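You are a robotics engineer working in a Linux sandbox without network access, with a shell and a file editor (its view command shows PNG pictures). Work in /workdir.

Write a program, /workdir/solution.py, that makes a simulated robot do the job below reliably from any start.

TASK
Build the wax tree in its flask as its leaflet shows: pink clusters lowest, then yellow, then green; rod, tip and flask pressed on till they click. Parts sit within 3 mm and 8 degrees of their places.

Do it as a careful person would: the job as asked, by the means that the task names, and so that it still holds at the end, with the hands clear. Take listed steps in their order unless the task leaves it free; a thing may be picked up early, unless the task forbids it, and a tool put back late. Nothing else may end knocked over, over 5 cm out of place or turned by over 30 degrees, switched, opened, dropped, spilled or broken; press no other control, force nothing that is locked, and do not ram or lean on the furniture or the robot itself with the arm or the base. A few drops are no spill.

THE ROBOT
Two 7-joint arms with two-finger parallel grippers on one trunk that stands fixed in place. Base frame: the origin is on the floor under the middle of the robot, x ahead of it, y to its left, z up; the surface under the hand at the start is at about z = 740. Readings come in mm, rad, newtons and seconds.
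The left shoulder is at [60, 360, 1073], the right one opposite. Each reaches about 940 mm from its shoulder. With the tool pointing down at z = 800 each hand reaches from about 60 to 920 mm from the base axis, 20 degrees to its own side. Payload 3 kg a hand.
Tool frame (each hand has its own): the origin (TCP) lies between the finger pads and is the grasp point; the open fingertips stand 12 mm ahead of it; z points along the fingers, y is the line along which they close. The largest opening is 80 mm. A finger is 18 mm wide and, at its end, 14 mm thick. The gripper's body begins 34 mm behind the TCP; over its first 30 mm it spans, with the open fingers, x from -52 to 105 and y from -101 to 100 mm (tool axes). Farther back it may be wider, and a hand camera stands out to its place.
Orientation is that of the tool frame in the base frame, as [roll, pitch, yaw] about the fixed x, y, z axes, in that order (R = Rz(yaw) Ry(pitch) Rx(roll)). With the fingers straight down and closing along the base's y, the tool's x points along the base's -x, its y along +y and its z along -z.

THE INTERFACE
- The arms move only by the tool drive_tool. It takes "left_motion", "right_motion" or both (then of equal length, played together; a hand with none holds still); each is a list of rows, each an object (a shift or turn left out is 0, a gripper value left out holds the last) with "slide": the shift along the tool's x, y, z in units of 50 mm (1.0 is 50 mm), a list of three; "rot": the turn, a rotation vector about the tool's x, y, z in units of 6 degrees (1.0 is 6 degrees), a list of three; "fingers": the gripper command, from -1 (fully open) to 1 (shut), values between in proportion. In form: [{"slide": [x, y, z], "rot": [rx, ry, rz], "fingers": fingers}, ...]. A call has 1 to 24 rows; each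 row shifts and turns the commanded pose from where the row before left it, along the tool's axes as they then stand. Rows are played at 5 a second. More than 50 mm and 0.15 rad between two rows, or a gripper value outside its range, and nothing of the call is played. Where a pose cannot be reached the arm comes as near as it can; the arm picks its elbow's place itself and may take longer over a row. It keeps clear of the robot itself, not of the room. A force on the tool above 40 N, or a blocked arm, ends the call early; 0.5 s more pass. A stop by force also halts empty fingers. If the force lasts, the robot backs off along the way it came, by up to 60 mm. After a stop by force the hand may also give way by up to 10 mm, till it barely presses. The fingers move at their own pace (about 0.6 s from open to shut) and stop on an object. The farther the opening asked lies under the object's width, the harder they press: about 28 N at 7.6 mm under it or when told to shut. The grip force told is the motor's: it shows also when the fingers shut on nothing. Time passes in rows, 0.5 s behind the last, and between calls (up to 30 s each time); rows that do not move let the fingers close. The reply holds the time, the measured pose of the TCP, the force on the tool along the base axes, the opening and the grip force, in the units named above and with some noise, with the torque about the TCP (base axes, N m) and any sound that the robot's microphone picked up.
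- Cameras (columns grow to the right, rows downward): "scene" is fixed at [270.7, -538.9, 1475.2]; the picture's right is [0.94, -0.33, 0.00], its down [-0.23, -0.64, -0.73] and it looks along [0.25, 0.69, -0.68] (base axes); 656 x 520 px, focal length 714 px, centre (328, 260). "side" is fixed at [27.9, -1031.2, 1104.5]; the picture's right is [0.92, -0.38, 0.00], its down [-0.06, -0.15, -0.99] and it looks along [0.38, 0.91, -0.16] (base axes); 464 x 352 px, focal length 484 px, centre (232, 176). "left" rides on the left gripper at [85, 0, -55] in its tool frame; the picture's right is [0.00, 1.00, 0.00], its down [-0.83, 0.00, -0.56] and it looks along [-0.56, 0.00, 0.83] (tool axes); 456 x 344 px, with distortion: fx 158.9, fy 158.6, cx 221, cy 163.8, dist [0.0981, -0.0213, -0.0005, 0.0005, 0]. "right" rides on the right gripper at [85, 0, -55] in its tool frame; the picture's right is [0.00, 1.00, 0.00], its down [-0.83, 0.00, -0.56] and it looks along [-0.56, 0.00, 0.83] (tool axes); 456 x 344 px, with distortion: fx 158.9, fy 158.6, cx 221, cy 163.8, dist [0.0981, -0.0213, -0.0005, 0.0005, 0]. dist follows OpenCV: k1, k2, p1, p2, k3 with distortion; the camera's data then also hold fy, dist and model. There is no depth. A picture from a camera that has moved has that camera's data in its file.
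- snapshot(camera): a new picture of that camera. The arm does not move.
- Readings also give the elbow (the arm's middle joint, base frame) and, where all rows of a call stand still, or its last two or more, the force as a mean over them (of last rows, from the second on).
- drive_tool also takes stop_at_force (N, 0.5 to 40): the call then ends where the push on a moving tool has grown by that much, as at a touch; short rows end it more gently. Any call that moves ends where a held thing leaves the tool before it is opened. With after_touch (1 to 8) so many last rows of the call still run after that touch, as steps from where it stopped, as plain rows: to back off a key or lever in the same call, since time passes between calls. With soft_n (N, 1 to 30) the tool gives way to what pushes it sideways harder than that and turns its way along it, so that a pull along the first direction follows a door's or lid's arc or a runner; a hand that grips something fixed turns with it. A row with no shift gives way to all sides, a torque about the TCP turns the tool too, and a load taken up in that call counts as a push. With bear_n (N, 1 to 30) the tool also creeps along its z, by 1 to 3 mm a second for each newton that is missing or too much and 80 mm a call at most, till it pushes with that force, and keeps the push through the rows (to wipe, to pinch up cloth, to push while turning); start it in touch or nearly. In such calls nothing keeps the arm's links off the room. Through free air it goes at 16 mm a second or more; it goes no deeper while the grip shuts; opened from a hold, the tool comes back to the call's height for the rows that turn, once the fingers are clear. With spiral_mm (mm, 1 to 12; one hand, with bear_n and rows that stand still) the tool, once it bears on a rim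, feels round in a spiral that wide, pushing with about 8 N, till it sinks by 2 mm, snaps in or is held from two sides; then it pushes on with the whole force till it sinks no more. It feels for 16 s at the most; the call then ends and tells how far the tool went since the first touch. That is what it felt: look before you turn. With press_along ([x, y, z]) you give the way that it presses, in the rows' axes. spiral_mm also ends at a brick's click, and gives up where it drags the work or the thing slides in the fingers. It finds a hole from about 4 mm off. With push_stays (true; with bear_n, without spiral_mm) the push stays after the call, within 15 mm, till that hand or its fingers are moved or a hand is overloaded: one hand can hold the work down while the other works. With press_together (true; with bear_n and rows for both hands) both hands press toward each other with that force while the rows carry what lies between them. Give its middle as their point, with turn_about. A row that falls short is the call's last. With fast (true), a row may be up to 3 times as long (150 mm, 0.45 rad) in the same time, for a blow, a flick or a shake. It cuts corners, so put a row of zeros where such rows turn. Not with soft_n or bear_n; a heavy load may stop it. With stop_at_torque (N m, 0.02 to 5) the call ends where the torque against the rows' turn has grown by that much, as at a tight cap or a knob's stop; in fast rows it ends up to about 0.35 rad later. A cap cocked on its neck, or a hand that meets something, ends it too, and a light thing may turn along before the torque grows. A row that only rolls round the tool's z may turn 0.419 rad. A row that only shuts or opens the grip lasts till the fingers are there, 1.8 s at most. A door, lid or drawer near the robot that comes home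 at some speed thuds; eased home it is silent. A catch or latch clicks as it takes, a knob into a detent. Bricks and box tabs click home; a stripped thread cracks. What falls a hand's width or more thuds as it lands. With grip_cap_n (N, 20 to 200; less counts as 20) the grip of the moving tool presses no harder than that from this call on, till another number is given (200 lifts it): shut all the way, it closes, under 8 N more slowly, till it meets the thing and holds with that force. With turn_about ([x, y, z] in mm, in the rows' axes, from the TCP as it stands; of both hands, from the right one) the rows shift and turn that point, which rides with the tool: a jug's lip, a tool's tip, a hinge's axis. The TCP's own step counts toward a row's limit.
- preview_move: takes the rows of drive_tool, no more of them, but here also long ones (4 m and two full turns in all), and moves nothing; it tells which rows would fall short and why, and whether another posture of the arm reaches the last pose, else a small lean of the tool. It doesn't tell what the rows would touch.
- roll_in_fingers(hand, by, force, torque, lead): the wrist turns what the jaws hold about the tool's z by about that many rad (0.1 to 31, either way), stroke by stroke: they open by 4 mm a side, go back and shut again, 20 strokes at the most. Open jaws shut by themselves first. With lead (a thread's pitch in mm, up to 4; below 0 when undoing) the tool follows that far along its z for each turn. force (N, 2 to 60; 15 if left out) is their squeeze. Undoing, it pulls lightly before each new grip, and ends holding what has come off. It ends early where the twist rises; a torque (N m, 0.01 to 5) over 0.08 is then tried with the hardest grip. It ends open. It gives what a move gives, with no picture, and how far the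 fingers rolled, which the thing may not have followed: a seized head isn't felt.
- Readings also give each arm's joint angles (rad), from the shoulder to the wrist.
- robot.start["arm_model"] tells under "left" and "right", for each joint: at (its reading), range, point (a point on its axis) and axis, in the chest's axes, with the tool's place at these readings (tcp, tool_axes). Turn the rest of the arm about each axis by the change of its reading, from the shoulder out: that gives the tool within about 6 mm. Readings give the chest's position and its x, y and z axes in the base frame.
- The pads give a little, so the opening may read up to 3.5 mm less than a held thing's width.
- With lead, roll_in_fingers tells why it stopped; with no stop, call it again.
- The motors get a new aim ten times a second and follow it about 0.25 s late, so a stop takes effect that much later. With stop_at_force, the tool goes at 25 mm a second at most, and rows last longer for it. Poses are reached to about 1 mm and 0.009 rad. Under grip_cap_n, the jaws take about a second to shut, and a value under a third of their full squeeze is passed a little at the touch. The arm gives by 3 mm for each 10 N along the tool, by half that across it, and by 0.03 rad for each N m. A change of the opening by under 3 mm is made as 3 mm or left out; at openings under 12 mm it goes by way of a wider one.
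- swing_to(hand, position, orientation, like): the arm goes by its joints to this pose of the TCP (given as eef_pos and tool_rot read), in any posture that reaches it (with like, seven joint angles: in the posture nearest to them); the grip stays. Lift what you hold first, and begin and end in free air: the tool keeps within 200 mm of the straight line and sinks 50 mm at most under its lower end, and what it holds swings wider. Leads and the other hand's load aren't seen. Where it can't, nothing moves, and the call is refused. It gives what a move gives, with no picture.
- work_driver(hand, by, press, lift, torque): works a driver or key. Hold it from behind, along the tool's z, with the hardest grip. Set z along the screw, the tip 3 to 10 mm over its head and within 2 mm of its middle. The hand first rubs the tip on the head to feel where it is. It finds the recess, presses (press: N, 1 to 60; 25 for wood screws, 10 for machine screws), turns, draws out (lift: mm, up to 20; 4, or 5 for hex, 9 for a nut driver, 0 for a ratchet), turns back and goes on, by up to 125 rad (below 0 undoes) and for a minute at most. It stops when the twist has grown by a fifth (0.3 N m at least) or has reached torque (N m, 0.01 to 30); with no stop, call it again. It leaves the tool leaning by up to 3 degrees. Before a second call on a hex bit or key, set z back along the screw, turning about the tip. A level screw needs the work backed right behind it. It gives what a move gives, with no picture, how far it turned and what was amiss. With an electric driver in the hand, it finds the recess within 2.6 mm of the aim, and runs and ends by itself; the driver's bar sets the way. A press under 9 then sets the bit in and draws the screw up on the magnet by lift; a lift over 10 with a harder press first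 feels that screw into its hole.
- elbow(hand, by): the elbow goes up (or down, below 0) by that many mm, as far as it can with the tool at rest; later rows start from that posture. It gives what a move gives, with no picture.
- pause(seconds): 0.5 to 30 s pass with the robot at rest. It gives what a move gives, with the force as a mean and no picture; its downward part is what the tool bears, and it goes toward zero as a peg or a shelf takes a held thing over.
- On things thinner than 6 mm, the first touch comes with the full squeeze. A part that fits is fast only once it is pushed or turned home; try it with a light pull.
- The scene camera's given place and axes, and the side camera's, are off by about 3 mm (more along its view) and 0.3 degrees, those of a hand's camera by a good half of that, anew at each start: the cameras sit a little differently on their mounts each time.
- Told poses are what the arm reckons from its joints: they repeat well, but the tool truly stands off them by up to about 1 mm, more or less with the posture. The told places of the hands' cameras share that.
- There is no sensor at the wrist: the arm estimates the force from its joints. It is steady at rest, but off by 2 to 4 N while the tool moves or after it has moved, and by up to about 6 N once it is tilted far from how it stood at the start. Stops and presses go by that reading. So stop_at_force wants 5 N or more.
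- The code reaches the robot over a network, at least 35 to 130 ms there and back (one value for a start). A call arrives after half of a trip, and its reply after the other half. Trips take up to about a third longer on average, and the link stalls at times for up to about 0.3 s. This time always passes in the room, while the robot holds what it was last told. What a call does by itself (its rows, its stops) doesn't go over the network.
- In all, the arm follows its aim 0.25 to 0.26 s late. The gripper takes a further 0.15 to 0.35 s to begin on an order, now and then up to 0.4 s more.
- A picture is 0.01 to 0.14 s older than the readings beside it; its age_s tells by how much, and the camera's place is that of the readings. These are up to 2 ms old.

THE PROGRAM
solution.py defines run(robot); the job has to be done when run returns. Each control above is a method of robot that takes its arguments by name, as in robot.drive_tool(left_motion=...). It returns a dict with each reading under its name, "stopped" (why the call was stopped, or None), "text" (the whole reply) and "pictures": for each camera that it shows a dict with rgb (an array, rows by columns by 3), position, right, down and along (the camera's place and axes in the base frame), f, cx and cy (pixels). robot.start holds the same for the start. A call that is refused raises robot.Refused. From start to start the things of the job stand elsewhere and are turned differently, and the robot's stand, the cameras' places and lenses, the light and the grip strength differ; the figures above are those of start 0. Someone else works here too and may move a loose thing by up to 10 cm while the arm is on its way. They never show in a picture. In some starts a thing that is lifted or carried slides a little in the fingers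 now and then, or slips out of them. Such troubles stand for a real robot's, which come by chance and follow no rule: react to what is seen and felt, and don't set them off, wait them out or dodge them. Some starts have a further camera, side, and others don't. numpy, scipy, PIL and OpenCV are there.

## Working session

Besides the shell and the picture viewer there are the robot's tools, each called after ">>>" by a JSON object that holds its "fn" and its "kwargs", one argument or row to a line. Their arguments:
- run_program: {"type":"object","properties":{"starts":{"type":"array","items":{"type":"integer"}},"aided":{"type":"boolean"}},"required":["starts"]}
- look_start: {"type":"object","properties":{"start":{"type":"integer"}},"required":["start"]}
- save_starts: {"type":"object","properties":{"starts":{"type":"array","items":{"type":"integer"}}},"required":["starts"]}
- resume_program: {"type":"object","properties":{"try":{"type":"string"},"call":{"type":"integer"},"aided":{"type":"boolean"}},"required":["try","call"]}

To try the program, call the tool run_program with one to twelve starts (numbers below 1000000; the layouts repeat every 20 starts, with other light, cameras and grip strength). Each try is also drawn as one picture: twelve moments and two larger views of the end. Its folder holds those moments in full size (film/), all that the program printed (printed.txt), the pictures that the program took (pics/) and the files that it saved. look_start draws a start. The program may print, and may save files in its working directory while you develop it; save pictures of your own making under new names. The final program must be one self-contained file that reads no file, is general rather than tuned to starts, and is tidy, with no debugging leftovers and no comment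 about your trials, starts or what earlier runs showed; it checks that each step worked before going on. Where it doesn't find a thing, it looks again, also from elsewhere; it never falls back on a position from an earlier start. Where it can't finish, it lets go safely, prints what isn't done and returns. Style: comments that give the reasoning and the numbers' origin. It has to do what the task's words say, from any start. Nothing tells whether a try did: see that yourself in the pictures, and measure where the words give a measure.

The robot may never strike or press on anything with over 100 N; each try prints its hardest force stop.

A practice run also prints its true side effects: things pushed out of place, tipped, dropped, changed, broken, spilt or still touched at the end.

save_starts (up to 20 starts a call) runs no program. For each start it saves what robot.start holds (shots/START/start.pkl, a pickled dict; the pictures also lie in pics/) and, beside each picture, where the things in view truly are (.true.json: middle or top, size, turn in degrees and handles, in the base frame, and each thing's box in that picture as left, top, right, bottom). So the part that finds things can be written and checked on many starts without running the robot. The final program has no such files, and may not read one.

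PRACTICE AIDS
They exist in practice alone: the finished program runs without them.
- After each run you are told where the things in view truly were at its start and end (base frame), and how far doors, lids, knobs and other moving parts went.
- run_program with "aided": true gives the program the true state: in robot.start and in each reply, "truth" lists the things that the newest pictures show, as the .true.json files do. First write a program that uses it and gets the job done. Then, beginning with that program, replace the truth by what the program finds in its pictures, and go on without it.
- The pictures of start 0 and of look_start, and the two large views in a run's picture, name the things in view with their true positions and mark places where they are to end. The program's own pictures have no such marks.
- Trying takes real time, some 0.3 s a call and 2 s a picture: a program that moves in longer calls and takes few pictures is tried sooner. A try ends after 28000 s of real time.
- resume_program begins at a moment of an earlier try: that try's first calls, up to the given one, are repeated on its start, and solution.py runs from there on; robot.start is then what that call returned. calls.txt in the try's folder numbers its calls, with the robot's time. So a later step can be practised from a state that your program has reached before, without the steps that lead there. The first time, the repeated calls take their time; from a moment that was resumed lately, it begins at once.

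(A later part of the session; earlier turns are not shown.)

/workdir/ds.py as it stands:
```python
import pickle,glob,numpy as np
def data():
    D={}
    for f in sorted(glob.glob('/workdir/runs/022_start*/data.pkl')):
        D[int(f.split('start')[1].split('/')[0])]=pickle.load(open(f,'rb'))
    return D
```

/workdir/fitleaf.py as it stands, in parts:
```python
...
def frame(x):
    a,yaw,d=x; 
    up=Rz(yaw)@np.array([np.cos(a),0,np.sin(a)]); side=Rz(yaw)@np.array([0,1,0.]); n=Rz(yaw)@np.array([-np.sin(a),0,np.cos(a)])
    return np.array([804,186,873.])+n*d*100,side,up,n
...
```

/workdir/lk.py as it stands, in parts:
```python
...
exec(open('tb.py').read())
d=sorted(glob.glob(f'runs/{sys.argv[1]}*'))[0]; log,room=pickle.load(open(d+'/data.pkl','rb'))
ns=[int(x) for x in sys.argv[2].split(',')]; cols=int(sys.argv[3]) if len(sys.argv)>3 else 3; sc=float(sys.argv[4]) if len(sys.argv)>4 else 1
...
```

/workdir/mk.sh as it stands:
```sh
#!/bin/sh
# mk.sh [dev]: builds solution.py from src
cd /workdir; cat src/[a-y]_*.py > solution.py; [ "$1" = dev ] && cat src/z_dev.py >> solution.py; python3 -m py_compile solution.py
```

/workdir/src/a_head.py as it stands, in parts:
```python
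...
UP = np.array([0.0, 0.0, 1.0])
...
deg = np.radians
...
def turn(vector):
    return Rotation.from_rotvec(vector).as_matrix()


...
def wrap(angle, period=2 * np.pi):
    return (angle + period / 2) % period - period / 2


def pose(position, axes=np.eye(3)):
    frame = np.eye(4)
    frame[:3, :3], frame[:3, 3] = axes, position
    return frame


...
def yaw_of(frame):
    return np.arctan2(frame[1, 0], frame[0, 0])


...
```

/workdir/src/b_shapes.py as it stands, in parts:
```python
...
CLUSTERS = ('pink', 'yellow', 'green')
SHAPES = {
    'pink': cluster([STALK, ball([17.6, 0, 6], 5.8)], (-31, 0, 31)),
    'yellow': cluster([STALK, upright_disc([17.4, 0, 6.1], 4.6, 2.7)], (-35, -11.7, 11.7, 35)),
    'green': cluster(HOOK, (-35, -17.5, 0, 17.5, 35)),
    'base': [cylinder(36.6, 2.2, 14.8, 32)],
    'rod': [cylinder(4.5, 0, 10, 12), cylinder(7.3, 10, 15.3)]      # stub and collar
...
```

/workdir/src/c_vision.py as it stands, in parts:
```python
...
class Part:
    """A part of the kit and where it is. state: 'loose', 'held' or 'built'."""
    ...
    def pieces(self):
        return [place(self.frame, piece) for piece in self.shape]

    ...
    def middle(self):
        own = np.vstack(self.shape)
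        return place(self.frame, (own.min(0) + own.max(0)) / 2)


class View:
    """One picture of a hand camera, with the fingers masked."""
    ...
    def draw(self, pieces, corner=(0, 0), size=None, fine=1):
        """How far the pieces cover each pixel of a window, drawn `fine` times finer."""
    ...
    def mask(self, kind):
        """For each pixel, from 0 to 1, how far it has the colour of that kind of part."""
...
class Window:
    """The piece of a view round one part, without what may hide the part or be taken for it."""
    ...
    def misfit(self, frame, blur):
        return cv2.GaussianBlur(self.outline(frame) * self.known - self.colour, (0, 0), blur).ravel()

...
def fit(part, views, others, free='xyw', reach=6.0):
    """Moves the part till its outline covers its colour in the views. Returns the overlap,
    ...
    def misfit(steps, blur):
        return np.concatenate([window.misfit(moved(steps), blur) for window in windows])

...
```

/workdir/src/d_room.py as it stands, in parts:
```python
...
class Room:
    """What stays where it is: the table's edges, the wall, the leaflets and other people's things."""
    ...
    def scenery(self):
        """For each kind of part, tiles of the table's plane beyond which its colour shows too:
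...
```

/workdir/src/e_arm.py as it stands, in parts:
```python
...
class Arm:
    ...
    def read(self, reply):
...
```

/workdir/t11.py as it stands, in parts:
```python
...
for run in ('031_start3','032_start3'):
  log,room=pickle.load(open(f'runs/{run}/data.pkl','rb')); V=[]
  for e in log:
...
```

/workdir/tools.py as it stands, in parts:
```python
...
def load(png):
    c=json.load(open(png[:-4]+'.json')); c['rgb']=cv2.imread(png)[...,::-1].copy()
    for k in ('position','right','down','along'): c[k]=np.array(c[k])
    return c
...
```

```bash
cd /workdir && grep -v "TREEVIEW" runs/036_start3/log.txt | cut -c1-140 | awk 'NR<26'; echo ...; grep -v "TREEVIEW" runs/036_start3/log.txt | cut -c1-150 | awk -F'[[ ]' '$2>=365 && $2<=862' | grep -v "SURVEY\|loose xyw "
```

```text
[29 40s] SURVEY 13 missing [] left 630.0 ceil 893.0 893.0
[29 40s] PICK left rod [605.3 119.5 810.5] cost 0 w 10.0 z [0.0, 0.0, -1.0]
[34 54s]   meas rod loose xy ov 0.98 d [0.9 0.5 0. ] rot [0. 0. 0.] err 1.1 0.1 0.0 yaw 0.0 tilt 0
[36 57s]   meas rod loose xyz ov 0.98 d [ 0.4 -0.1 -1. ] rot [0. 0. 0.] err 1.5 -0.1 -1.0 yaw 0.0 tilt 0
[42 64s]   meas rod held xy ov 0.98 d [ 1.5 -0.1  0. ] rot [0. 0. 0.] err 3.0 0.8 -1.0 yaw 0.0 tilt 0
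[44 68s]   holds 9.9 45.2
[47 70s]   meas base built xy ov 0.99 d [0.  0.3 0. ] rot [0. 0. 0.] err 0.8 0.5 0.0 yaw 0.0 tilt 0
[49 76s]   meas base built xy ov 0.99 d [0.2 0.  0. ] rot [0. 0. 0.] err 1.0 0.5 0.0 yaw 0.0 tilt 0
[49 76s]   meas rod held xy ov 0.96 d [-1.   0.1  0. ] rot [0. 0. 0.] err 0.5 -0.1 -1.1 yaw 0.0 tilt 0
rod: the rod has slid in the fingers
[77 114s] SURVEY 13 missing [] left 630.0 ceil 887.0 917.0
[80 122s]   meas base built xy ov 0.99 d [-0.2 -0.3  0. ] rot [0. 0. 0.] err 0.8 0.2 0.0 yaw 0.0 tilt 0
[82 127s]   meas base built xy ov 0.98 d [ 0.1 -0.3  0. ] rot [0. 0. 0.] err 0.9 -0.1 0.0 yaw 0.0 tilt 0
[82 127s]   meas rod held xy ov 0.95 d [0.5 1.4 0. ] rot [0. 0. 0.] err 0.6 0.8 -1.0 yaw 0.0 tilt 0
rod: the rod has slid in the fingers
[110 164s] SURVEY 13 missing [] left 630.0 ceil 893.0 893.0
[114 173s]   meas base built xy ov 0.99 d [0.2 0.9 0. ] rot [0. 0. 0.] err 1.2 0.9 0.0 yaw 0.0 tilt 0
[116 179s]   meas base built xy ov 0.98 d [-0.1 -0.5  0. ] rot [0. 0. 0.] err 1.0 0.3 0.0 yaw 0.0 tilt 0
[116 179s]   meas rod held xy ov 0.95 d [0.4 1.1 0. ] rot [0. 0. 0.] err 0.5 0.5 -1.1 yaw 0.0 tilt 0
rod: the rod has slid in the fingers
[144 216s] SURVEY 13 missing [] left 630.0 ceil 887.0 893.0
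[147 223s]   meas base built xy ov 0.99 d [-0.1  0.6  0. ] rot [0. 0. 0.] err 0.9 0.9 0.0 yaw 0.0 tilt 0
[149 229s]   meas base built xy ov 0.98 d [ 0.1 -0.8  0. ] rot [0. 0. 0.] err 1.0 0.1 0.0 yaw 0.0 tilt 0
[149 229s]   meas rod held xy ov 0.95 d [0.4 0.7 0. ] rot [0. 0. 0.] err 0.7 -0.0 -1.6 yaw 0.0 tilt 0
[154 236s] STOP drive_tool stopped in row 5 (left hand): the force on the tool changed by as much as was asked; the commanded pose now li [3
...
[371 547s]   meas rod loose xy ov 0.95 d [ 0.1 -0.1  0. ] rot [0. 0. 0.] err 0.4 0.1 0.9 yaw 0.0 tilt 0
[371 547s] PICK left green [593.4 366.1 745.5] cost 0 w 46.8 z [0.0, 0.0, -1.0]
[378 562s]   meas green loose xywz ov 0.94 d [-0.1 -0.7  1.4] rot [0.  0.  0.8] err -0.1 0.3 1.4 yaw -0.1 tilt 0
[383 567s]   meas green held xyw ov 0.95 d [-0.1 -0.3  0. ] rot [ 0.   0.  -0.9] err -0.2 0.1 1.4 yaw -1.0 tilt 0
[385 571s]   holds 46.2 1.6
[388 576s]   meas green held xyw ov 0.86 d [ 0.2 -0.3  0. ] rot [-0.  -0.   0.5] err 0.1 0.3 1.0 yaw 0.5 tilt 0
[388 576s]   meas rod loose xy ov 0.94 d [-0.3  2.   0. ] rot [0. 0. 0.] err 0.1 2.2 0.9 yaw 0.0 tilt 0
[391 581s]   meas green held xyw ov 0.78 d [0.3 0.2 0. ] rot [-0.  -0.  -0.3] err 0.8 0.4 1.5 yaw -0.4 tilt 3
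[391 581s] RELEASE green built tcp [387.6  57.4 863.5] grip 46.2 1.5
[415 608s]   meas rod loose xy ov 0.94 d [0.  0.4 0. ] rot [0. 0. 0.] err 0.4 0.5 0.9 yaw 0.0 tilt 0
[415 608s] PICK left green [601.  441.7 745.5] cost 0 w 46.8 z [0.0, 0.0, -1.0]
[422 622s]   meas green loose xywz ov 0.93 d [-0.  -1.  -0.9] rot [0.  0.  0.7] err 0.9 -1.1 -0.9 yaw -0.4 tilt 0
[427 627s]   meas green held xyw ov 0.93 d [ 0.4 -0.2  0. ] rot [0.  0.  0.1] err 1.3 -1.3 -0.9 yaw -0.3 tilt 0
[429 631s]   holds 46.2 1.2
[432 635s]   meas green held xyw ov 0.92 d [ 1.2 -0.2  0. ] rot [0.  0.  4.6] err 2.8 0.1 -0.9 yaw 4.9 tilt 0
[432 635s]   meas rod loose xy ov 0.94 d [ 0.8 -0.7  0. ] rot [0. 0. 0.] err 1.2 -0.2 0.9 yaw 0.0 tilt 0
[438 643s]   meas green held xyw ov 0.86 d [1.9 0.6 0. ] rot [-0.   0.   4.7] err 3.6 1.1 0.9 yaw 4.6 tilt 7
[438 643s] RELEASE green built tcp [387.3  57.4 862.9] grip 46.2 1.8
[462 670s]   meas rod loose xy ov 0.92 d [ 0.2 -0.2  0. ] rot [0. 0. 0.] err 0.6 0.3 0.9 yaw 0.0 tilt 0
[462 670s] PICK left green [539.3 210.3 745.5] cost 0 w 46.8 z [0.0, 0.0, -1.0]
[469 684s]   meas green loose xywz ov 0.93 d [ 0.6 -0.8 -0.9] rot [0.  0.  1.1] err 0.8 -0.8 -0.9 yaw -0.0 tilt 0
[476 692s]   meas green held xyw ov 0.92 d [ 0.8 -0.3  0. ] rot [0.  0.  0.2] err 1.6 -1.2 -0.9 yaw 0.2 tilt 0
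[478 696s]   holds 46.2 1.9
[481 698s]   meas green held xyw ov 0.88 d [-0.2 -0.5  0. ] rot [-0.  -0.   0.2] err 0.5 -2.3 -1.1 yaw 0.1 tilt 0
[481 698s]   meas rod loose xy ov 0.90 d [-0.5  1.8  0. ] rot [0. 0. 0.] err 0.1 2.1 0.9 yaw 0.0 tilt 0
[487 706s]   meas green held xyw ov 0.81 d [ 0.3 -2.4  0. ] rot [-0.   0.  -3.4] err 0.6 -3.8 2.2 yaw -3.4 tilt 16
[487 706s] RELEASE green built tcp [387.2  57.6 862.9] grip 46.2 1.5
[511 734s]   meas rod loose xy ov 0.91 d [-0.1  0.   0. ] rot [0. 0. 0.] err 0.5 0.4 0.9 yaw 0.0 tilt 0
[511 734s] PICK left green [660.7 300.  745.5] cost 2 w 46.8 z [0.0, 0.0, -1.0]
[518 748s]   meas green loose xywz ov 0.94 d [-0.6 -0.1  1. ] rot [0.  0.  0.8] err 0.3 0.2 1.0 yaw 0.2 tilt 0
[524 754s]   meas green held xyw ov 0.95 d [-0.3  0.1  0. ] rot [ 0.   0.  -0.1] err -0.0 0.4 1.0 yaw 0.1 tilt 0
[526 758s]   holds 46.2 0.8
[529 761s]   meas green held xyw ov 0.91 d [0.9 0.1 0. ] rot [0.  0.  2.2] err 1.2 -0.3 1.2 yaw 3.2 tilt 0
[529 761s]   meas rod loose xy ov 0.92 d [ 0.7 -0.5  0. ] rot [0. 0. 0.] err 1.1 -0.1 0.9 yaw 0.0 tilt 0
[535 769s]   meas green held xyw ov 0.84 d [-1.7  1.5  0. ] rot [ 0.   0.  19.1] err -1.4 2.0 0.7 yaw 20.2 tilt 0
[541 783s] RELEASE green loose tcp [449.8 269.5 754.9] grip 46.2 0.9
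[571 824s] PICK left green [449.9 269.3 745.5] cost 0 w 46.8 z [0.0, 0.0, -1.0]
[578 840s]   meas green loose xywz ov 0.88 d [-2.6 -0.3 -3.8] rot [0.  0.  0.4] err -2.2 0.3 -3.8 yaw 0.5 tilt 0
[586 848s]   meas green held xyw ov 0.92 d [-0.7 -0.1  0. ] rot [ 0.   0.  -0.9] err 0.3 0.3 0.0 yaw -0.2 tilt 0
[588 852s]   holds 46.0 2.4
[591 859s]   meas green held xyw ov 0.92 d [2. 0. 0.] rot [-0.  -0.   0.9] err 1.6 -0.3 -0.3 yaw 1.8 tilt 0
[591 859s]   meas rod loose xy ov 0.91 d [ 1.1 -0.3  0. ] rot [0. 0. 0.] err 1.6 0.0 0.9 yaw 0.0 tilt 0
[597 867s]   meas green held xyw ov 0.83 d [1.8 0.5 0. ] rot [ 0.  -0.  -0.2] err 1.6 1.1 1.1 yaw 0.8 tilt 5
[597 867s] RELEASE green built tcp [388.2  57.6 862.3] grip 46.0 2.4
[621 895s]   meas rod loose xy ov 0.92 d [-0.1 -0.2  0. ] rot [0. 0. 0.] err 0.4 0.2 0.9 yaw 0.0 tilt 0
[621 895s] PICK left tip [546.9 136.  746.1] cost 0 w 16.6 z [0.0, 0.0, -1.0]
[626 903s]   meas tip loose xy ov 0.93 d [-0.7  0.7  0. ] rot [0. 0. 0.] err 0.2 0.7 0.0 yaw 0.0 tilt 0
[628 910s]   meas tip loose xyz ov 0.93 d [-1.6  0.7 -1.5] rot [0. 0. 0.] err -1.4 1.4 -1.5 yaw 0.0 tilt 0
[632 914s]   meas tip held xy ov 0.96 d [-0.8 -0.3  0. ] rot [0. 0. 0.] err -2.2 1.1 -1.5 yaw 0.0 tilt 0
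[634 918s]   holds 15.8 44.4
[637 926s]   meas tip held xy ov 0.99 d [-0.1  1.   0. ] rot [0. 0. 0.] err 0.9 2.7 -2.1 yaw 0.0 tilt 0
[637 926s]   meas rod loose xy ov 0.81 d [-0.1  0.5  0. ] rot [0. 0. 0.] err 0.3 0.7 0.9 yaw 0.0 tilt 0
[639 932s] STOP drive_tool stopped in row 8 (left hand): the force on the tool changed by as much as was asked; the commanded pose now li [387.8, 58.2
[639 932s] heard: snap
[639 932s] RELEASE tip built tcp [387.8  58.2 866.6] grip 15.8 45.0
[663 963s]   meas tip built xyz ov 0.92 d [-0.2 -1.3  0.1] rot [0. 0. 0.] err 0.4 0.6 1.0 yaw 0.0 tilt 1
[663 963s] PICK left flask [660.6 -61.6 770. ] cost 39 w 60.0 z [0.31, -0.08, -0.95]
[670 976s]   meas flask loose xywz ov 0.99 d [ 0.4 -0.3  0.4] rot [ 0.   0.  -0.1] err 0.0 -1.5 0.4 yaw 0.0 tilt 90
[674 982s]   meas flask held xyw ov 0.99 d [ 0.1 -0.7  0. ] rot [ 0.  -0.   0.1] err -1.2 -1.5 0.0 yaw 0.0 tilt 90
[676 986s]   holds 59.8 44.3
[681 999s] STOP drive_tool stopped in row 9 (left hand): the force on the tool changed by as much as was asked; the commanded pose now li [510.8, 269.
[681 999s] RELEASE flask loose tcp [510.8 269.4 775.5] grip 59.8 44.8
[684 1004s] PICK left flask [511.1 270.6 770. ] cost 9 w 60.0 z [0.0, 0.71, -0.71]
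[690 1012s]   meas flask loose xywz ov 0.99 d [-0.2 -0.4  0.8] rot [0.  0.  0.1] err 1.4 -0.6 0.8 yaw 0.0 tilt 90
[696 1020s]   meas flask held xyw ov 1.00 d [ 1.  -0.4  0. ] rot [0.  0.  0.2] err 1.6 -1.0 0.0 yaw 0.0 tilt 90
[698 1024s]   holds 59.6 44.9
[705 1042s] STOP drive_tool stopped in row 7 (left hand): the force on the tool changed by as much as was asked; the commanded pose now li [510.1, 271
[705 1042s] RELEASE flask loose tcp [510.1 271.2 855.2] grip 59.6 44.8
[708 1046s] PICK left flask [509.4 269.4 803. ] cost 0 w 60.0 z [0.0, 0.0, -1.0]
[717 1061s]   holds 59.6 44.8
[720 1065s]   meas base built xy ov 0.95 d [0.5 0.1 0. ] rot [0. 0. 0.] err 0.9 0.7 0.0 yaw 0.0 tilt 0
[722 1074s] STOP drive_tool stopped in row 8 (left hand): the force on the tool changed by as much as was asked; the commanded pose now li [387.1, 56.
[723 1076s] STOP drive_tool stopped in row 6 (left hand): the force on the tool changed by as much as was asked; the commanded pose now li [387.5, 55.
[723 1076s] heard: snap
[723 1076s] RELEASE flask built tcp [387.5  55.9 864.1] grip 59.6 44.6
[726 1080s] PICK left sleeve [498.3  22.2 757. ] cost 0 w 5.0 z [0.0, 0.0, -1.0]
[730 1084s]   meas sleeve loose xy ov 0.92 d [1.  2.2 0. ] rot [0. 0. 0.] err 2.3 1.3 0.0 yaw 0.0 tilt 0
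[732 1090s]   meas sleeve loose xyz ov 0.94 d [-0.4 -0.3  0.2] rot [0. 0. 0.] err 1.9 1.0 0.2 yaw 0.0 tilt 0
[736 1094s]   meas sleeve held xy ov 0.96 d [2.  0.4 0. ] rot [0. 0. 0.] err 2.0 1.4 0.2 yaw 0.0 tilt 1
[738 1098s]   holds 4.6 45.0
[741 1101s]   meas sleeve held xy ov 0.97 d [1.1 0.1 0. ] rot [0. 0. 0.] err 1.0 0.4 0.2 yaw 0.0 tilt 0
[745 1107s] STOP drive_tool stopped in row 6 (left hand): the force on the tool changed by as much as was asked; the commanded pose now li [395.9, 25.
[751 1122s] STOP drive_tool stopped in row 9 (left hand): the force on the tool changed by as much as was asked; the commanded pose now li [457.7, 220
[751 1122s] RELEASE sleeve loose tcp [457.7 220.  774.5] grip 4.6 44.6
[781 1163s] PICK left sleeve [450.9 250.2 757. ] cost 0 w 5.0 z [0.0, 0.0, -1.0]
[785 1169s]   meas sleeve loose xy ov 0.91 d [ 1.4 -0.1  0. ] rot [0. 0. 0.] err 2.3 1.1 0.0 yaw 0.0 tilt 0
[787 1175s]   meas sleeve loose xyz ov 0.94 d [-0.1 -0.1  0.1] rot [0. 0. 0.] err 2.1 1.0 0.1 yaw 0.0 tilt 0
[791 1179s]   meas sleeve held xy ov 0.97 d [ 2.  -0.1  0. ] rot [0. 0. 0.] err 2.1 0.9 0.1 yaw 0.0 tilt 0
[793 1183s]   holds 4.8 44.6
[796 1186s]   meas sleeve held xy ov 0.96 d [ 0.8 -0.1  0. ] rot [0. 0. 0.] err 1.3 0.2 -0.4 yaw 0.0 tilt 0
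[800 1192s] STOP drive_tool stopped in row 6 (left hand): the force on the tool changed by as much as was asked; the commanded pose now li [388.2, 24.
[806 1206s] STOP drive_tool stopped in row 8 (left hand): the force on the tool passed its limit at 40 N (the readings are from after the  [449.5, 219
[806 1206s] RELEASE sleeve loose tcp [449.5 219.2 774.3] grip 4.8 44.7
[836 1243s] PICK left sleeve [449.2 250.2 757. ] cost 0 w 5.0 z [0.0, 0.0, -1.0]
[840 1250s]   meas sleeve loose xy ov 0.91 d [ 2.2 -0.2  0. ] rot [0. 0. 0.] err 2.4 1.0 0.0 yaw 0.0 tilt 0
[842 1256s]   meas sleeve loose xyz ov 0.94 d [-0.2  0.   0.2] rot [0. 0. 0.] err 2.2 1.1 0.2 yaw 0.0 tilt 0
[849 1263s]   meas sleeve held xy ov 0.97 d [ 2.  -0.1  0. ] rot [0. 0. 0.] err 2.2 1.0 0.2 yaw 0.0 tilt 1
[851 1267s]   holds 4.6 45.3
[854 1271s]   meas sleeve held xy ov 0.95 d [ 1.  -0.5  0. ] rot [0. 0. 0.] err 1.5 1.1 0.1 yaw 0.0 tilt 0
[858 1278s] STOP drive_tool stopped in row 11 (left hand): the force on the tool changed by as much as was asked; the commanded pose now l [387.5, 24.
[858 1278s] RELEASE sleeve built tcp [387.5  24.8 894.1] grip 4.6 44.5
[862 1282s]   meas sleeve built z ov 0.95 d [0.  0.  0.3] rot [0. 0. 0.] err 0.7 -0.6 0.3 yaw 0.0 tilt 0
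```

```bash
cd /workdir && cat > lk2.py <<'E'
# lk2.py RUN n1,n2.. cols scale x0 y0 x1 y1 : raw crops with a pixel grid
import sys,glob,pickle,cv2,numpy as np
d=sorted(glob.glob(f'runs/{sys.argv[1]}*'))[0]; log,room=pickle.load(open(d+'/data.pkl','rb'))
ns=[int(x) for x in sys.argv[2].split(',')]; cols=int(sys.argv[3]); sc=int(sys.argv[4]); x0,y0,x1,y1=map(int,sys.argv[5:9])
ims=[]
for n in ns:
    e=min(log,key=lambda e:abs(e[0]-n)); im=cv2.resize(np.ascontiguousarray(e[2]['rgb'][y0:y1,x0:x1,::-1]),None,fx=sc,fy=sc,interpolation=cv2.INTER_CUBIC)
    im[::10*sc,::3]=255; im[::3,::10*sc]=255
    cv2.putText(im,str(e[0]),(4,14),0,.5,(0,255,255),1); ims.append(im)
while len(ims)%cols: ims.append(ims[0]*0)
cv2.imwrite('v/a.png',np.vstack([np.hstack(ims[i:i+cols]) for i in range(0,len(ims),cols)]))
E
python lk2.py 036_start3 422,427,432,438,469,476,481,487,518,524,529,535 4 4 181 170 261 250
```

```text
(no output)
```

View /workdir/v/a.png

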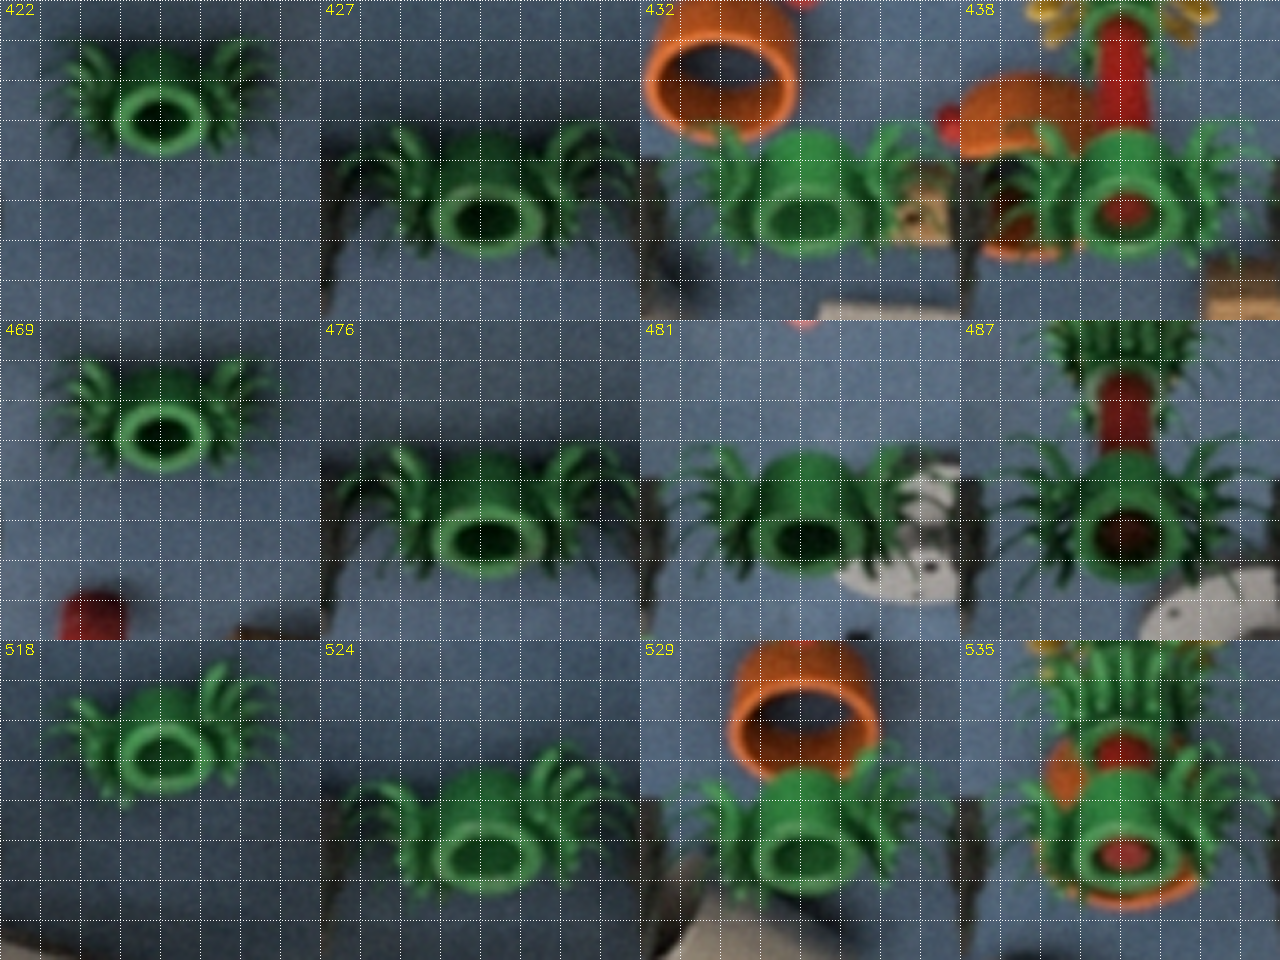

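```bash
cd /workdir && cat tb.py; cat > t12.py <<'E'
# single-view fits started from the truth, errors in tool axes
import sys
exec(open('tb.py').read())
KIND={'bead':'pink','disc':'yellow','earring':'green'}
def load(run):
    d=sorted(glob.glob(f'runs/{run}*'))[0]; log,r=pickle.load(open(d+'/data.pkl','rb'))
    room=Room.__new__(Room); room.__dict__.update(r); return log,room
def mk(e,room):
    v=View(e[2],e[3],e[4],e[5]); v.scenery=room.scenery(); parts=[]
    for k,f,s in e[6]:
        p=Part(k,f.copy()); p.state=s; parts.append(p)
    return v,parts
def truth(e,p):
    c=[t for t in e[7] if KIND.get(t['name'].split()[0])==p.kind]
    if not c: return None
    t=min(c,key=lambda t:np.linalg.norm(p.middle()-t['centre']))
    return t if np.linalg.norm(p.middle()-t['centre'])<6 else None
if __name__=='__main__':
  for run in sys.argv[1:]:
    log,room=load(run); res={}
    print(run,'mount',log[-1][5][:3].round(2),np.degrees(log[-1][5][3:]).round(2))
    for e in log:
        if e[3][2,2]>-0.999 or not e[5].any(): continue
        for i,(k,f,s) in enumerate(e[6]):
            if k not in CLUSTERS or s=='built' or np.linalg.norm((f-e[3])[:2,3])>6: continue
            v,parts=mk(e,room); p=parts[i]; t=truth(e,p)
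            if t is None or t['tilt']>1: continue
            h=e[3][2,3]-740
            tag=('air' if h>50 else 'grip') if s=='held' else ('high' if h>80 else 'low')
            prior=(p.frame[:2,3]-t['centre'][:2])@e[3][:2,:2]; pz=p.frame[2,3]-t['foot_top_z'][0]
            p.frame=pose([*t['centre'][:2],t['foot_top_z'][0]],turn(deg(t['yaw'])*UP)); f0=p.frame.copy()
            if fit(p,[v],parts,'xyw',3) is None: continue
            d=(p.frame-f0)[:2,3]
            res.setdefault(tag,[]).append([*(d@e[3][:2,:2]),*d,np.degrees(wrap(yaw_of(p.frame)-yaw_of(f0))),*prior,pz])
    for tag in ('high','low','grip','air'):
        a=np.array(res[tag]); print('  %-5s n %2d toolx,tooly,wx,wy,yaw,priorx,priory,priorz'%(tag,len(a)),np.median(a,0).round(1),'sd',a.std(0).round(1))
E
./mk.sh; python t12.py 033 036_start3 036_start0
```

```text
import glob,time
for f in sorted(glob.glob('/workdir/src/[a-y]_*.py')): exec(compile(open(f).read(),f,'exec'))
from ds import *
np.set_printoptions(precision=2,suppress=True,linewidth=170)
KIND={'bead':'pink','disc':'yellow','earring':'green','sprue base':'base','sprue rod':'rod','wax tip':'tip','casting':'flask','flask sleeve':'sleeve'}
def tpart(t):
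    k=[v for n,v in KIND.items() if t['name'].startswith(n)]
    if not k: return None
    k=k[0]; c=np.array(t['centre'],float); R=turn(deg(t['yaw'])*UP)
    if k=='flask' and t['tilt']>45:
        R=R@turn([0,np.pi/2,0]); return Part(k,pose(c-R[:,2]*63,R))
    return Part(k,pose([c[0],c[1],t['foot_top_z'][0]],R))
def tparts(T): return [p for p in map(tpart,T) if p]
def mkview(o,mount=np.zeros(6)): return View(o[2],pose(*o[4]),o[5],mount)
033 mount [-1.22  1.52 -1.5 ] [-0.2  -0.06 -0.  ]
  high  n 17 toolx,tooly,wx,wy,yaw,priorx,priory,priorz [-0.3  0.2  0.2  0.   0.2  0.2 -0.1  0. ] sd [0.9 0.3 0.8 0.7 2.  0.7 1.  0. ]
  low   n 17 toolx,tooly,wx,wy,yaw,priorx,priory,priorz [-0.5  0.   0.3 -0.2 -0.3 -0.2  0.2  0. ] sd [1.9 0.3 1.8 1.2 1.4 0.9 0.4 0. ]
  grip  n 13 toolx,tooly,wx,wy,yaw,priorx,priory,priorz [-0.1  0.3  0.2  0.3 -0.2 -0.6  0.1 -0.2] sd [0.6 0.3 0.5 0.5 0.5 0.5 0.5 0.6]
  air   n 10 toolx,tooly,wx,wy,yaw,priorx,priory,priorz [-0.8  0.2  0.4  0.2 -0.2 -0.5  0.2 -0.1] sd [2.1 0.3 1.9 1.3 1.  0.7 0.3 1. ]
036_start3 mount [-0.97  1.62 -1.68] [-0.2  -0.04 -0.  ]
  high  n  9 toolx,tooly,wx,wy,yaw,priorx,priory,priorz [-0.2  0.1  0.4  0.1  0.   0.  -0.2  0. ] sd [0.5 0.4 0.4 0.4 1.  0.6 0.4 0. ]
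  low   n  9 toolx,tooly,wx,wy,yaw,priorx,priory,priorz [-0.4  0.2  0.6  0.   0.3 -0.2  0.1  0. ] sd [0.7 0.4 0.5 0.6 0.4 0.5 0.4 0. ]
  grip  n  9 toolx,tooly,wx,wy,yaw,priorx,priory,priorz [-0.5  0.4  0.4  0.3  0.2 -0.4  0.1 -0.4] sd [0.7 0.4 0.5 0.7 0.5 0.6 0.2 0.8]
  air   n 14 toolx,tooly,wx,wy,yaw,priorx,priory,priorz [-0.9  0.2  0.9 -0.   1.1 -0.8  0.1  0. ] sd [0.9 0.4 0.9 0.7 4.5 0.8 0.3 0.8]
036_start0 mount [-0.57  1.12  1.91] [-0.07 -0.19 -0.33]
  high  n  9 toolx,tooly,wx,wy,yaw,priorx,priory,priorz [-0.4 -0.3  0.7 -0.1  0.2  0.3 -0.1  0. ] sd [0.6 0.7 0.5 0.5 0.6 1.  0.6 0. ]
  low   n  9 toolx,tooly,wx,wy,yaw,priorx,priory,priorz [-0.5 -0.5  0.4  0.1 -0.2 -0.4 -0.3  0. ] sd [0.6 0.4 0.6 0.4 0.5 0.6 0.7 0. ]
  grip  n  9 toolx,tooly,wx,wy,yaw,priorx,priory,priorz [-0.2 -0.   0.3 -0.1 -0.3 -0.3  0.3 -0. ] sd [0.5 0.4 0.5 0.4 0.5 0.7 0.5 1. ]
  air   n 18 toolx,tooly,wx,wy,yaw,priorx,priory,priorz [-1.  -0.4  0.7 -0.8 -0.3 -0.5 -0.1  0.4] sd [0.7 0.3 0.6 0.8 1.6 0.6 0.2 1. ]
```

```bash
cd /workdir && cat > t13.py <<'E'
# yaw of every level from pairs of tree views at three heights; rod xyz too
import sys,re
from t12 import *
def yaws(stack,views,parts,sweeps=2):
    for sweep in range(sweeps):
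        for p in stack[::-1]:
            ws=[Window(v,p,parts,6) for v in views]
            if sweep==0:
                p.frame=max((p.frame@pose(0*UP,turn(deg(a)*UP)) for a in range(-30,31,5)),key=lambda f:-sum((w.misfit(f,1.0)**2).sum() for w in ws))
            fit(p,views,parts,'w',1)
for run in sys.argv[1:]:
    log,room=load(run); byn={e[0]:e for e in log}
    tv=[(int(a),int(b)) for a,b in re.findall(r'\[(\d+) \d+s\] TREEVIEW (-?\d+)',open(glob.glob(f'runs/{run}*')[0]+'/log.txt').read())]
    for dz in (-23,0,36):
        ns=[n for n,d in tv if d==dz]; print(run,dz)
        for a,b in zip(ns[::2],ns[1::2]):
            (v1,parts),(v2,_)=mk(byn[a],room),mk(byn[b],room); e=byn[b]
            stack=sorted([p for p in parts if p.state=='built' and p.kind in CLUSTERS],key=lambda p:p.frame[2,3])
            rod=[p for p in parts if p.kind=='rod'][0]; bare=SHAPES['rod'][2+len(stack):]
            pr=Part('rod',rod.frame,bare[-6:]); fit(pr,[v1,v2],[Part('rod',rod.frame,SHAPES['rod'][1:2]+bare[:-5])]+[p for p in parts if p is not rod],'xyz',4)
            tr=[t for t in e[7] if t['name'].startswith('sprue rod')][0]
            T=sorted((t for t in e[7] if 'cluster' in t['name'] and np.linalg.norm(np.array(t['centre'][:2])-rod.frame[:2,3])<6),key=lambda t:t['centre'][2])
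            t0=time.time(); yaws(stack,[v1,v2],parts)
            top=Part(stack[-1].kind,stack[-1].frame); ov=fit(top,[v1,v2],[p for p in parts if p is not stack[-1]],'z',3)
            print('  rod',(pr.frame[:3,3]-[*tr['centre'][:2],746]).round(1),'yaw err',' '.join('%5.1f'%np.degrees(wrap(yaw_of(p.frame)-deg(t['yaw']),np.pi)) for p,t in zip(stack,T)).ljust(48),'top z %.1f ov %.2f'%(top.frame[2,3]-749-11*len(stack),ov or -1),'%.0fs'%(time.time()-t0))
E
python t13.py 036_start3 036_start0
```

```text
036_start3 -23
  rod [0.4 0.2 0.1] yaw err   1.6   0.4                                      top z -1.1 ov 0.86 0s
  rod [0.3 0.1 0.2] yaw err   1.4   1.9  -0.3                                top z -0.1 ov 0.84 0s
  rod [0.3 0.3 0.3] yaw err   1.0   4.0  -0.7   0.7                          top z 0.5 ov 0.86 0s
  rod [0.4 0.2 0.7] yaw err   2.0   4.0  -1.0  -0.7   5.3                    top z 0.6 ov 0.72 0s
  rod [0.3 0.  0.7] yaw err   1.0   4.0   0.2   2.0   2.3  -0.8              top z -0.4 ov 0.78 0s
  rod [0.4 0.3 0.9] yaw err   1.0   4.0  -1.2   2.0   0.8   0.4   4.9        top z -1.0 ov 0.85 0s
  rod [0.3 0.1 0.6] yaw err   1.0   4.0  -1.3   2.0   2.1   0.8 -20.3  -1.7  top z -1.2 ov 0.86 0s
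  rod [0.7 1.9 0.9] yaw err   0.0  -2.0   0.3   1.0   4.0   0.3 -22.9  -2.0  top z -0.1 ov 0.84 0s
036_start3 0
  rod [0.3 0.  0.6] yaw err   2.3   0.7                                      top z -0.9 ov 0.83 0s
  rod [0.4 0.2 0.5] yaw err   1.0   1.8   0.7                                top z 0.3 ov 0.82 0s
  rod [0.4 0.1 0.6] yaw err   1.0  -1.0  -0.3  -0.2                          top z 0.3 ov 0.86 0s
  rod [0.4 0.5 1. ] yaw err   1.0  -1.0   1.0  24.5   1.9                    top z 0.9 ov 0.71 0s
  rod [0.5 0.4 1.4] yaw err   1.0  -6.0   1.0  27.0   3.4  -0.5              top z 0.6 ov 0.82 0s
  rod [0.4 0.5 1.5] yaw err   1.0  -1.0   1.0  27.0   3.3   0.6  -0.1        top z -1.7 ov 0.85 0s
  rod [0.3 0.2 1.1] yaw err   1.0   4.0   1.0  -3.0  -1.9  -0.7 -16.5  -1.5  top z -2.9 ov 0.87 0s
  rod [0.7 1.9 0.9] yaw err   0.0   3.0   1.0  26.0   4.7   1.8  19.4  -0.1  top z -3.5 ov 0.87 0s
036_start3 36
  rod [-0.1 -0.1  0.4] yaw err   0.6  -0.5                                      top z -1.1 ov 0.80 0s
  rod [0.3 0.  0.5] yaw err   1.0  -1.2   0.5                                top z 1.3 ov 0.77 0s
  rod [ 0.3 -0.1  0.2] yaw err   1.0  -1.0  -0.1   1.1                          top z -0.8 ov 0.86 0s
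  rod [ 0.3 -0.1  0.6] yaw err   1.0  -1.0   1.0   1.4  -4.9                    top z 0.8 ov 0.57 0s
  rod [ 0.5 -0.1  1.1] yaw err   1.0  -1.0   1.0 -23.0   0.6   0.4              top z 1.4 ov 0.79 0s
  rod [0.4 0.  1.9] yaw err   1.0  -1.0   1.0  27.0   3.2   2.4   1.8        top z -2.8 ov 0.81 0s
  rod [0.5 0.3 1.6] yaw err   1.0  -1.0   1.0  -3.0 -10.1  27.9  25.3  -8.1  top z -3.5 ov 0.89 0s
  rod [0.7 1.9 0.9] yaw err   0.0   3.0   1.0  31.0   4.9  -0.9  32.4   0.4  top z -4.8 ov 0.85 0s
036_start0 -23
  rod [-0.7 -0.5  1.1] yaw err   3.2  -1.9                                      top z -0.4 ov 0.86 0s
  rod [-0.7 -0.7  1.1] yaw err   2.0  -2.5   2.5                                top z -0.1 ov 0.85 0s
  rod [-0.5 -0.4  0.9] yaw err   0.0   2.0   1.5   0.2                          top z 1.0 ov 0.89 0s
  rod [-0.6 -0.3  1.2] yaw err   0.0   2.0   3.6   0.2   2.8                    top z 0.8 ov 0.82 0s
  rod [-0.7 -0.3  1.4] yaw err   0.0   2.0   3.2  -6.0   1.2  -2.2              top z 1.4 ov 0.86 0s
  rod [-0.7 -0.3  1.1] yaw err   0.0   2.0   1.5  -6.0   5.2  -0.4   0.0        top z -1.1 ov 0.89 0s
  rod [-0.6 -0.2  1.1] yaw err   0.0   2.0   1.8  -6.0   5.2  -0.8  19.2  -1.9  top z 0.0 ov 0.88 0s
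  rod [-0.9 -1.2  1.1] yaw err   5.0  -3.0   1.4  -6.0   3.7  -3.2  20.0   0.1  top z 1.1 ov 0.90 0s
036_start0 0
  rod [-0.6 -0.2  1.5] yaw err   3.3  -2.8                                      top z -0.3 ov 0.84 0s
  rod [-0.5 -0.5  1.5] yaw err   5.0   2.1   2.2                                top z 0.4 ov 0.81 0s
  rod [-0.5 -0.3  1.3] yaw err   0.0   7.0   2.7   0.2                          top z 1.3 ov 0.87 0s
  rod [-0.5 -0.4  1.8] yaw err   5.0   2.0   2.0  -0.1   1.7                    top z 0.1 ov 0.78 0s
  rod [-0.6 -0.4  1.9] yaw err   0.0   2.0  -3.0 -36.0   5.3   1.3              top z 2.6 ov 0.87 0s
  rod [-0.4 -0.2  1.9] yaw err   5.0   2.0   2.0 -21.0   6.7   2.7   4.6        top z -1.5 ov 0.90 0s
  rod [-0.6 -0.1  1.4] yaw err   5.0   7.0   2.0 -16.0   6.4   0.9  18.4  -4.5  top z -0.2 ov 0.91 0s
  rod [-0.9 -1.2  1.1] yaw err   5.0   2.0   2.0 -36.0   7.2 -16.7  20.1   2.5  top z 1.2 ov 0.92 0s
036_start0 36
  rod [-0.6 -0.4  1.5] yaw err   2.5  -4.6                                      top z 1.0 ov 0.81 0s
  rod [-0.3 -0.2  1.2] yaw err   5.0   1.5   1.7                                top z 1.1 ov 0.79 0s
  rod [-0.4 -0.4  1. ] yaw err   5.0   7.0   0.6   0.2                          top z 2.2 ov 0.84 0s
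  rod [-0.4 -0.1  1.1] yaw err   0.0  -3.0   7.0 -25.0   8.6                    top z 1.1 ov 0.77 0s
  rod [-0.3 -0.3  1.7] yaw err   5.0   2.0   2.0  -6.0  10.0   1.1              top z 3.6 ov 0.80 0s
  rod [-0.4 -0.3  2.1] yaw err   5.0   2.0   2.0  -6.0   8.4   0.6  -0.4        top z -0.5 ov 0.88 0s
  rod [-0.1 -0.3  1.3] yaw err   5.0  -3.0  -3.0 -21.0  21.6 -18.0  19.6  -0.4  top z 0.6 ov 0.92 0s
  rod [-0.9 -1.2  1.1] yaw err   5.0  -3.0   2.0 -16.0   3.4 -33.9  20.9   0.1  top z 1.3 ov 0.88 0s
```

```bash
cd /workdir && cat > t14.py <<'E'
import sys,re
from t12 import *
run=sys.argv[1]; log,room=load(run); byn={e[0]:e for e in log}
tv=[(int(a),int(b)) for a,b in re.findall(r'\[(\d+) \d+s\] TREEVIEW (-?\d+)',open(glob.glob(f'runs/{run}*')[0]+'/log.txt').read())]
ns=[n for n,d in tv if d==-23]; ims=[]
for n in [ns[6],ns[7],ns[12],ns[13]]:
    e=byn[n]; v,parts=mk(e,room)
    stack=sorted([p for p in parts if p.state=='built' and p.kind in CLUSTERS],key=lambda p:p.frame[2,3])
    m=v.draw([q for p in stack if p.kind=='green' for q in p.pieces()],fine=4)
    g=v.mask('green'); sl=np.s_[95:225,166:276]
    a=e[2]['rgb'][sl][...,::-1]; b=(np.stack([m,g,m],-1)[sl]*255).astype(np.uint8)
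    ims.append(np.vstack([cv2.resize(np.ascontiguousarray(x),None,fx=3,fy=3,interpolation=cv2.INTER_CUBIC) for x in (a,b)]))
cv2.imwrite('v/a.png',np.hstack(ims))
E
python t14.py 036_start3
```

```text
(no output)
```

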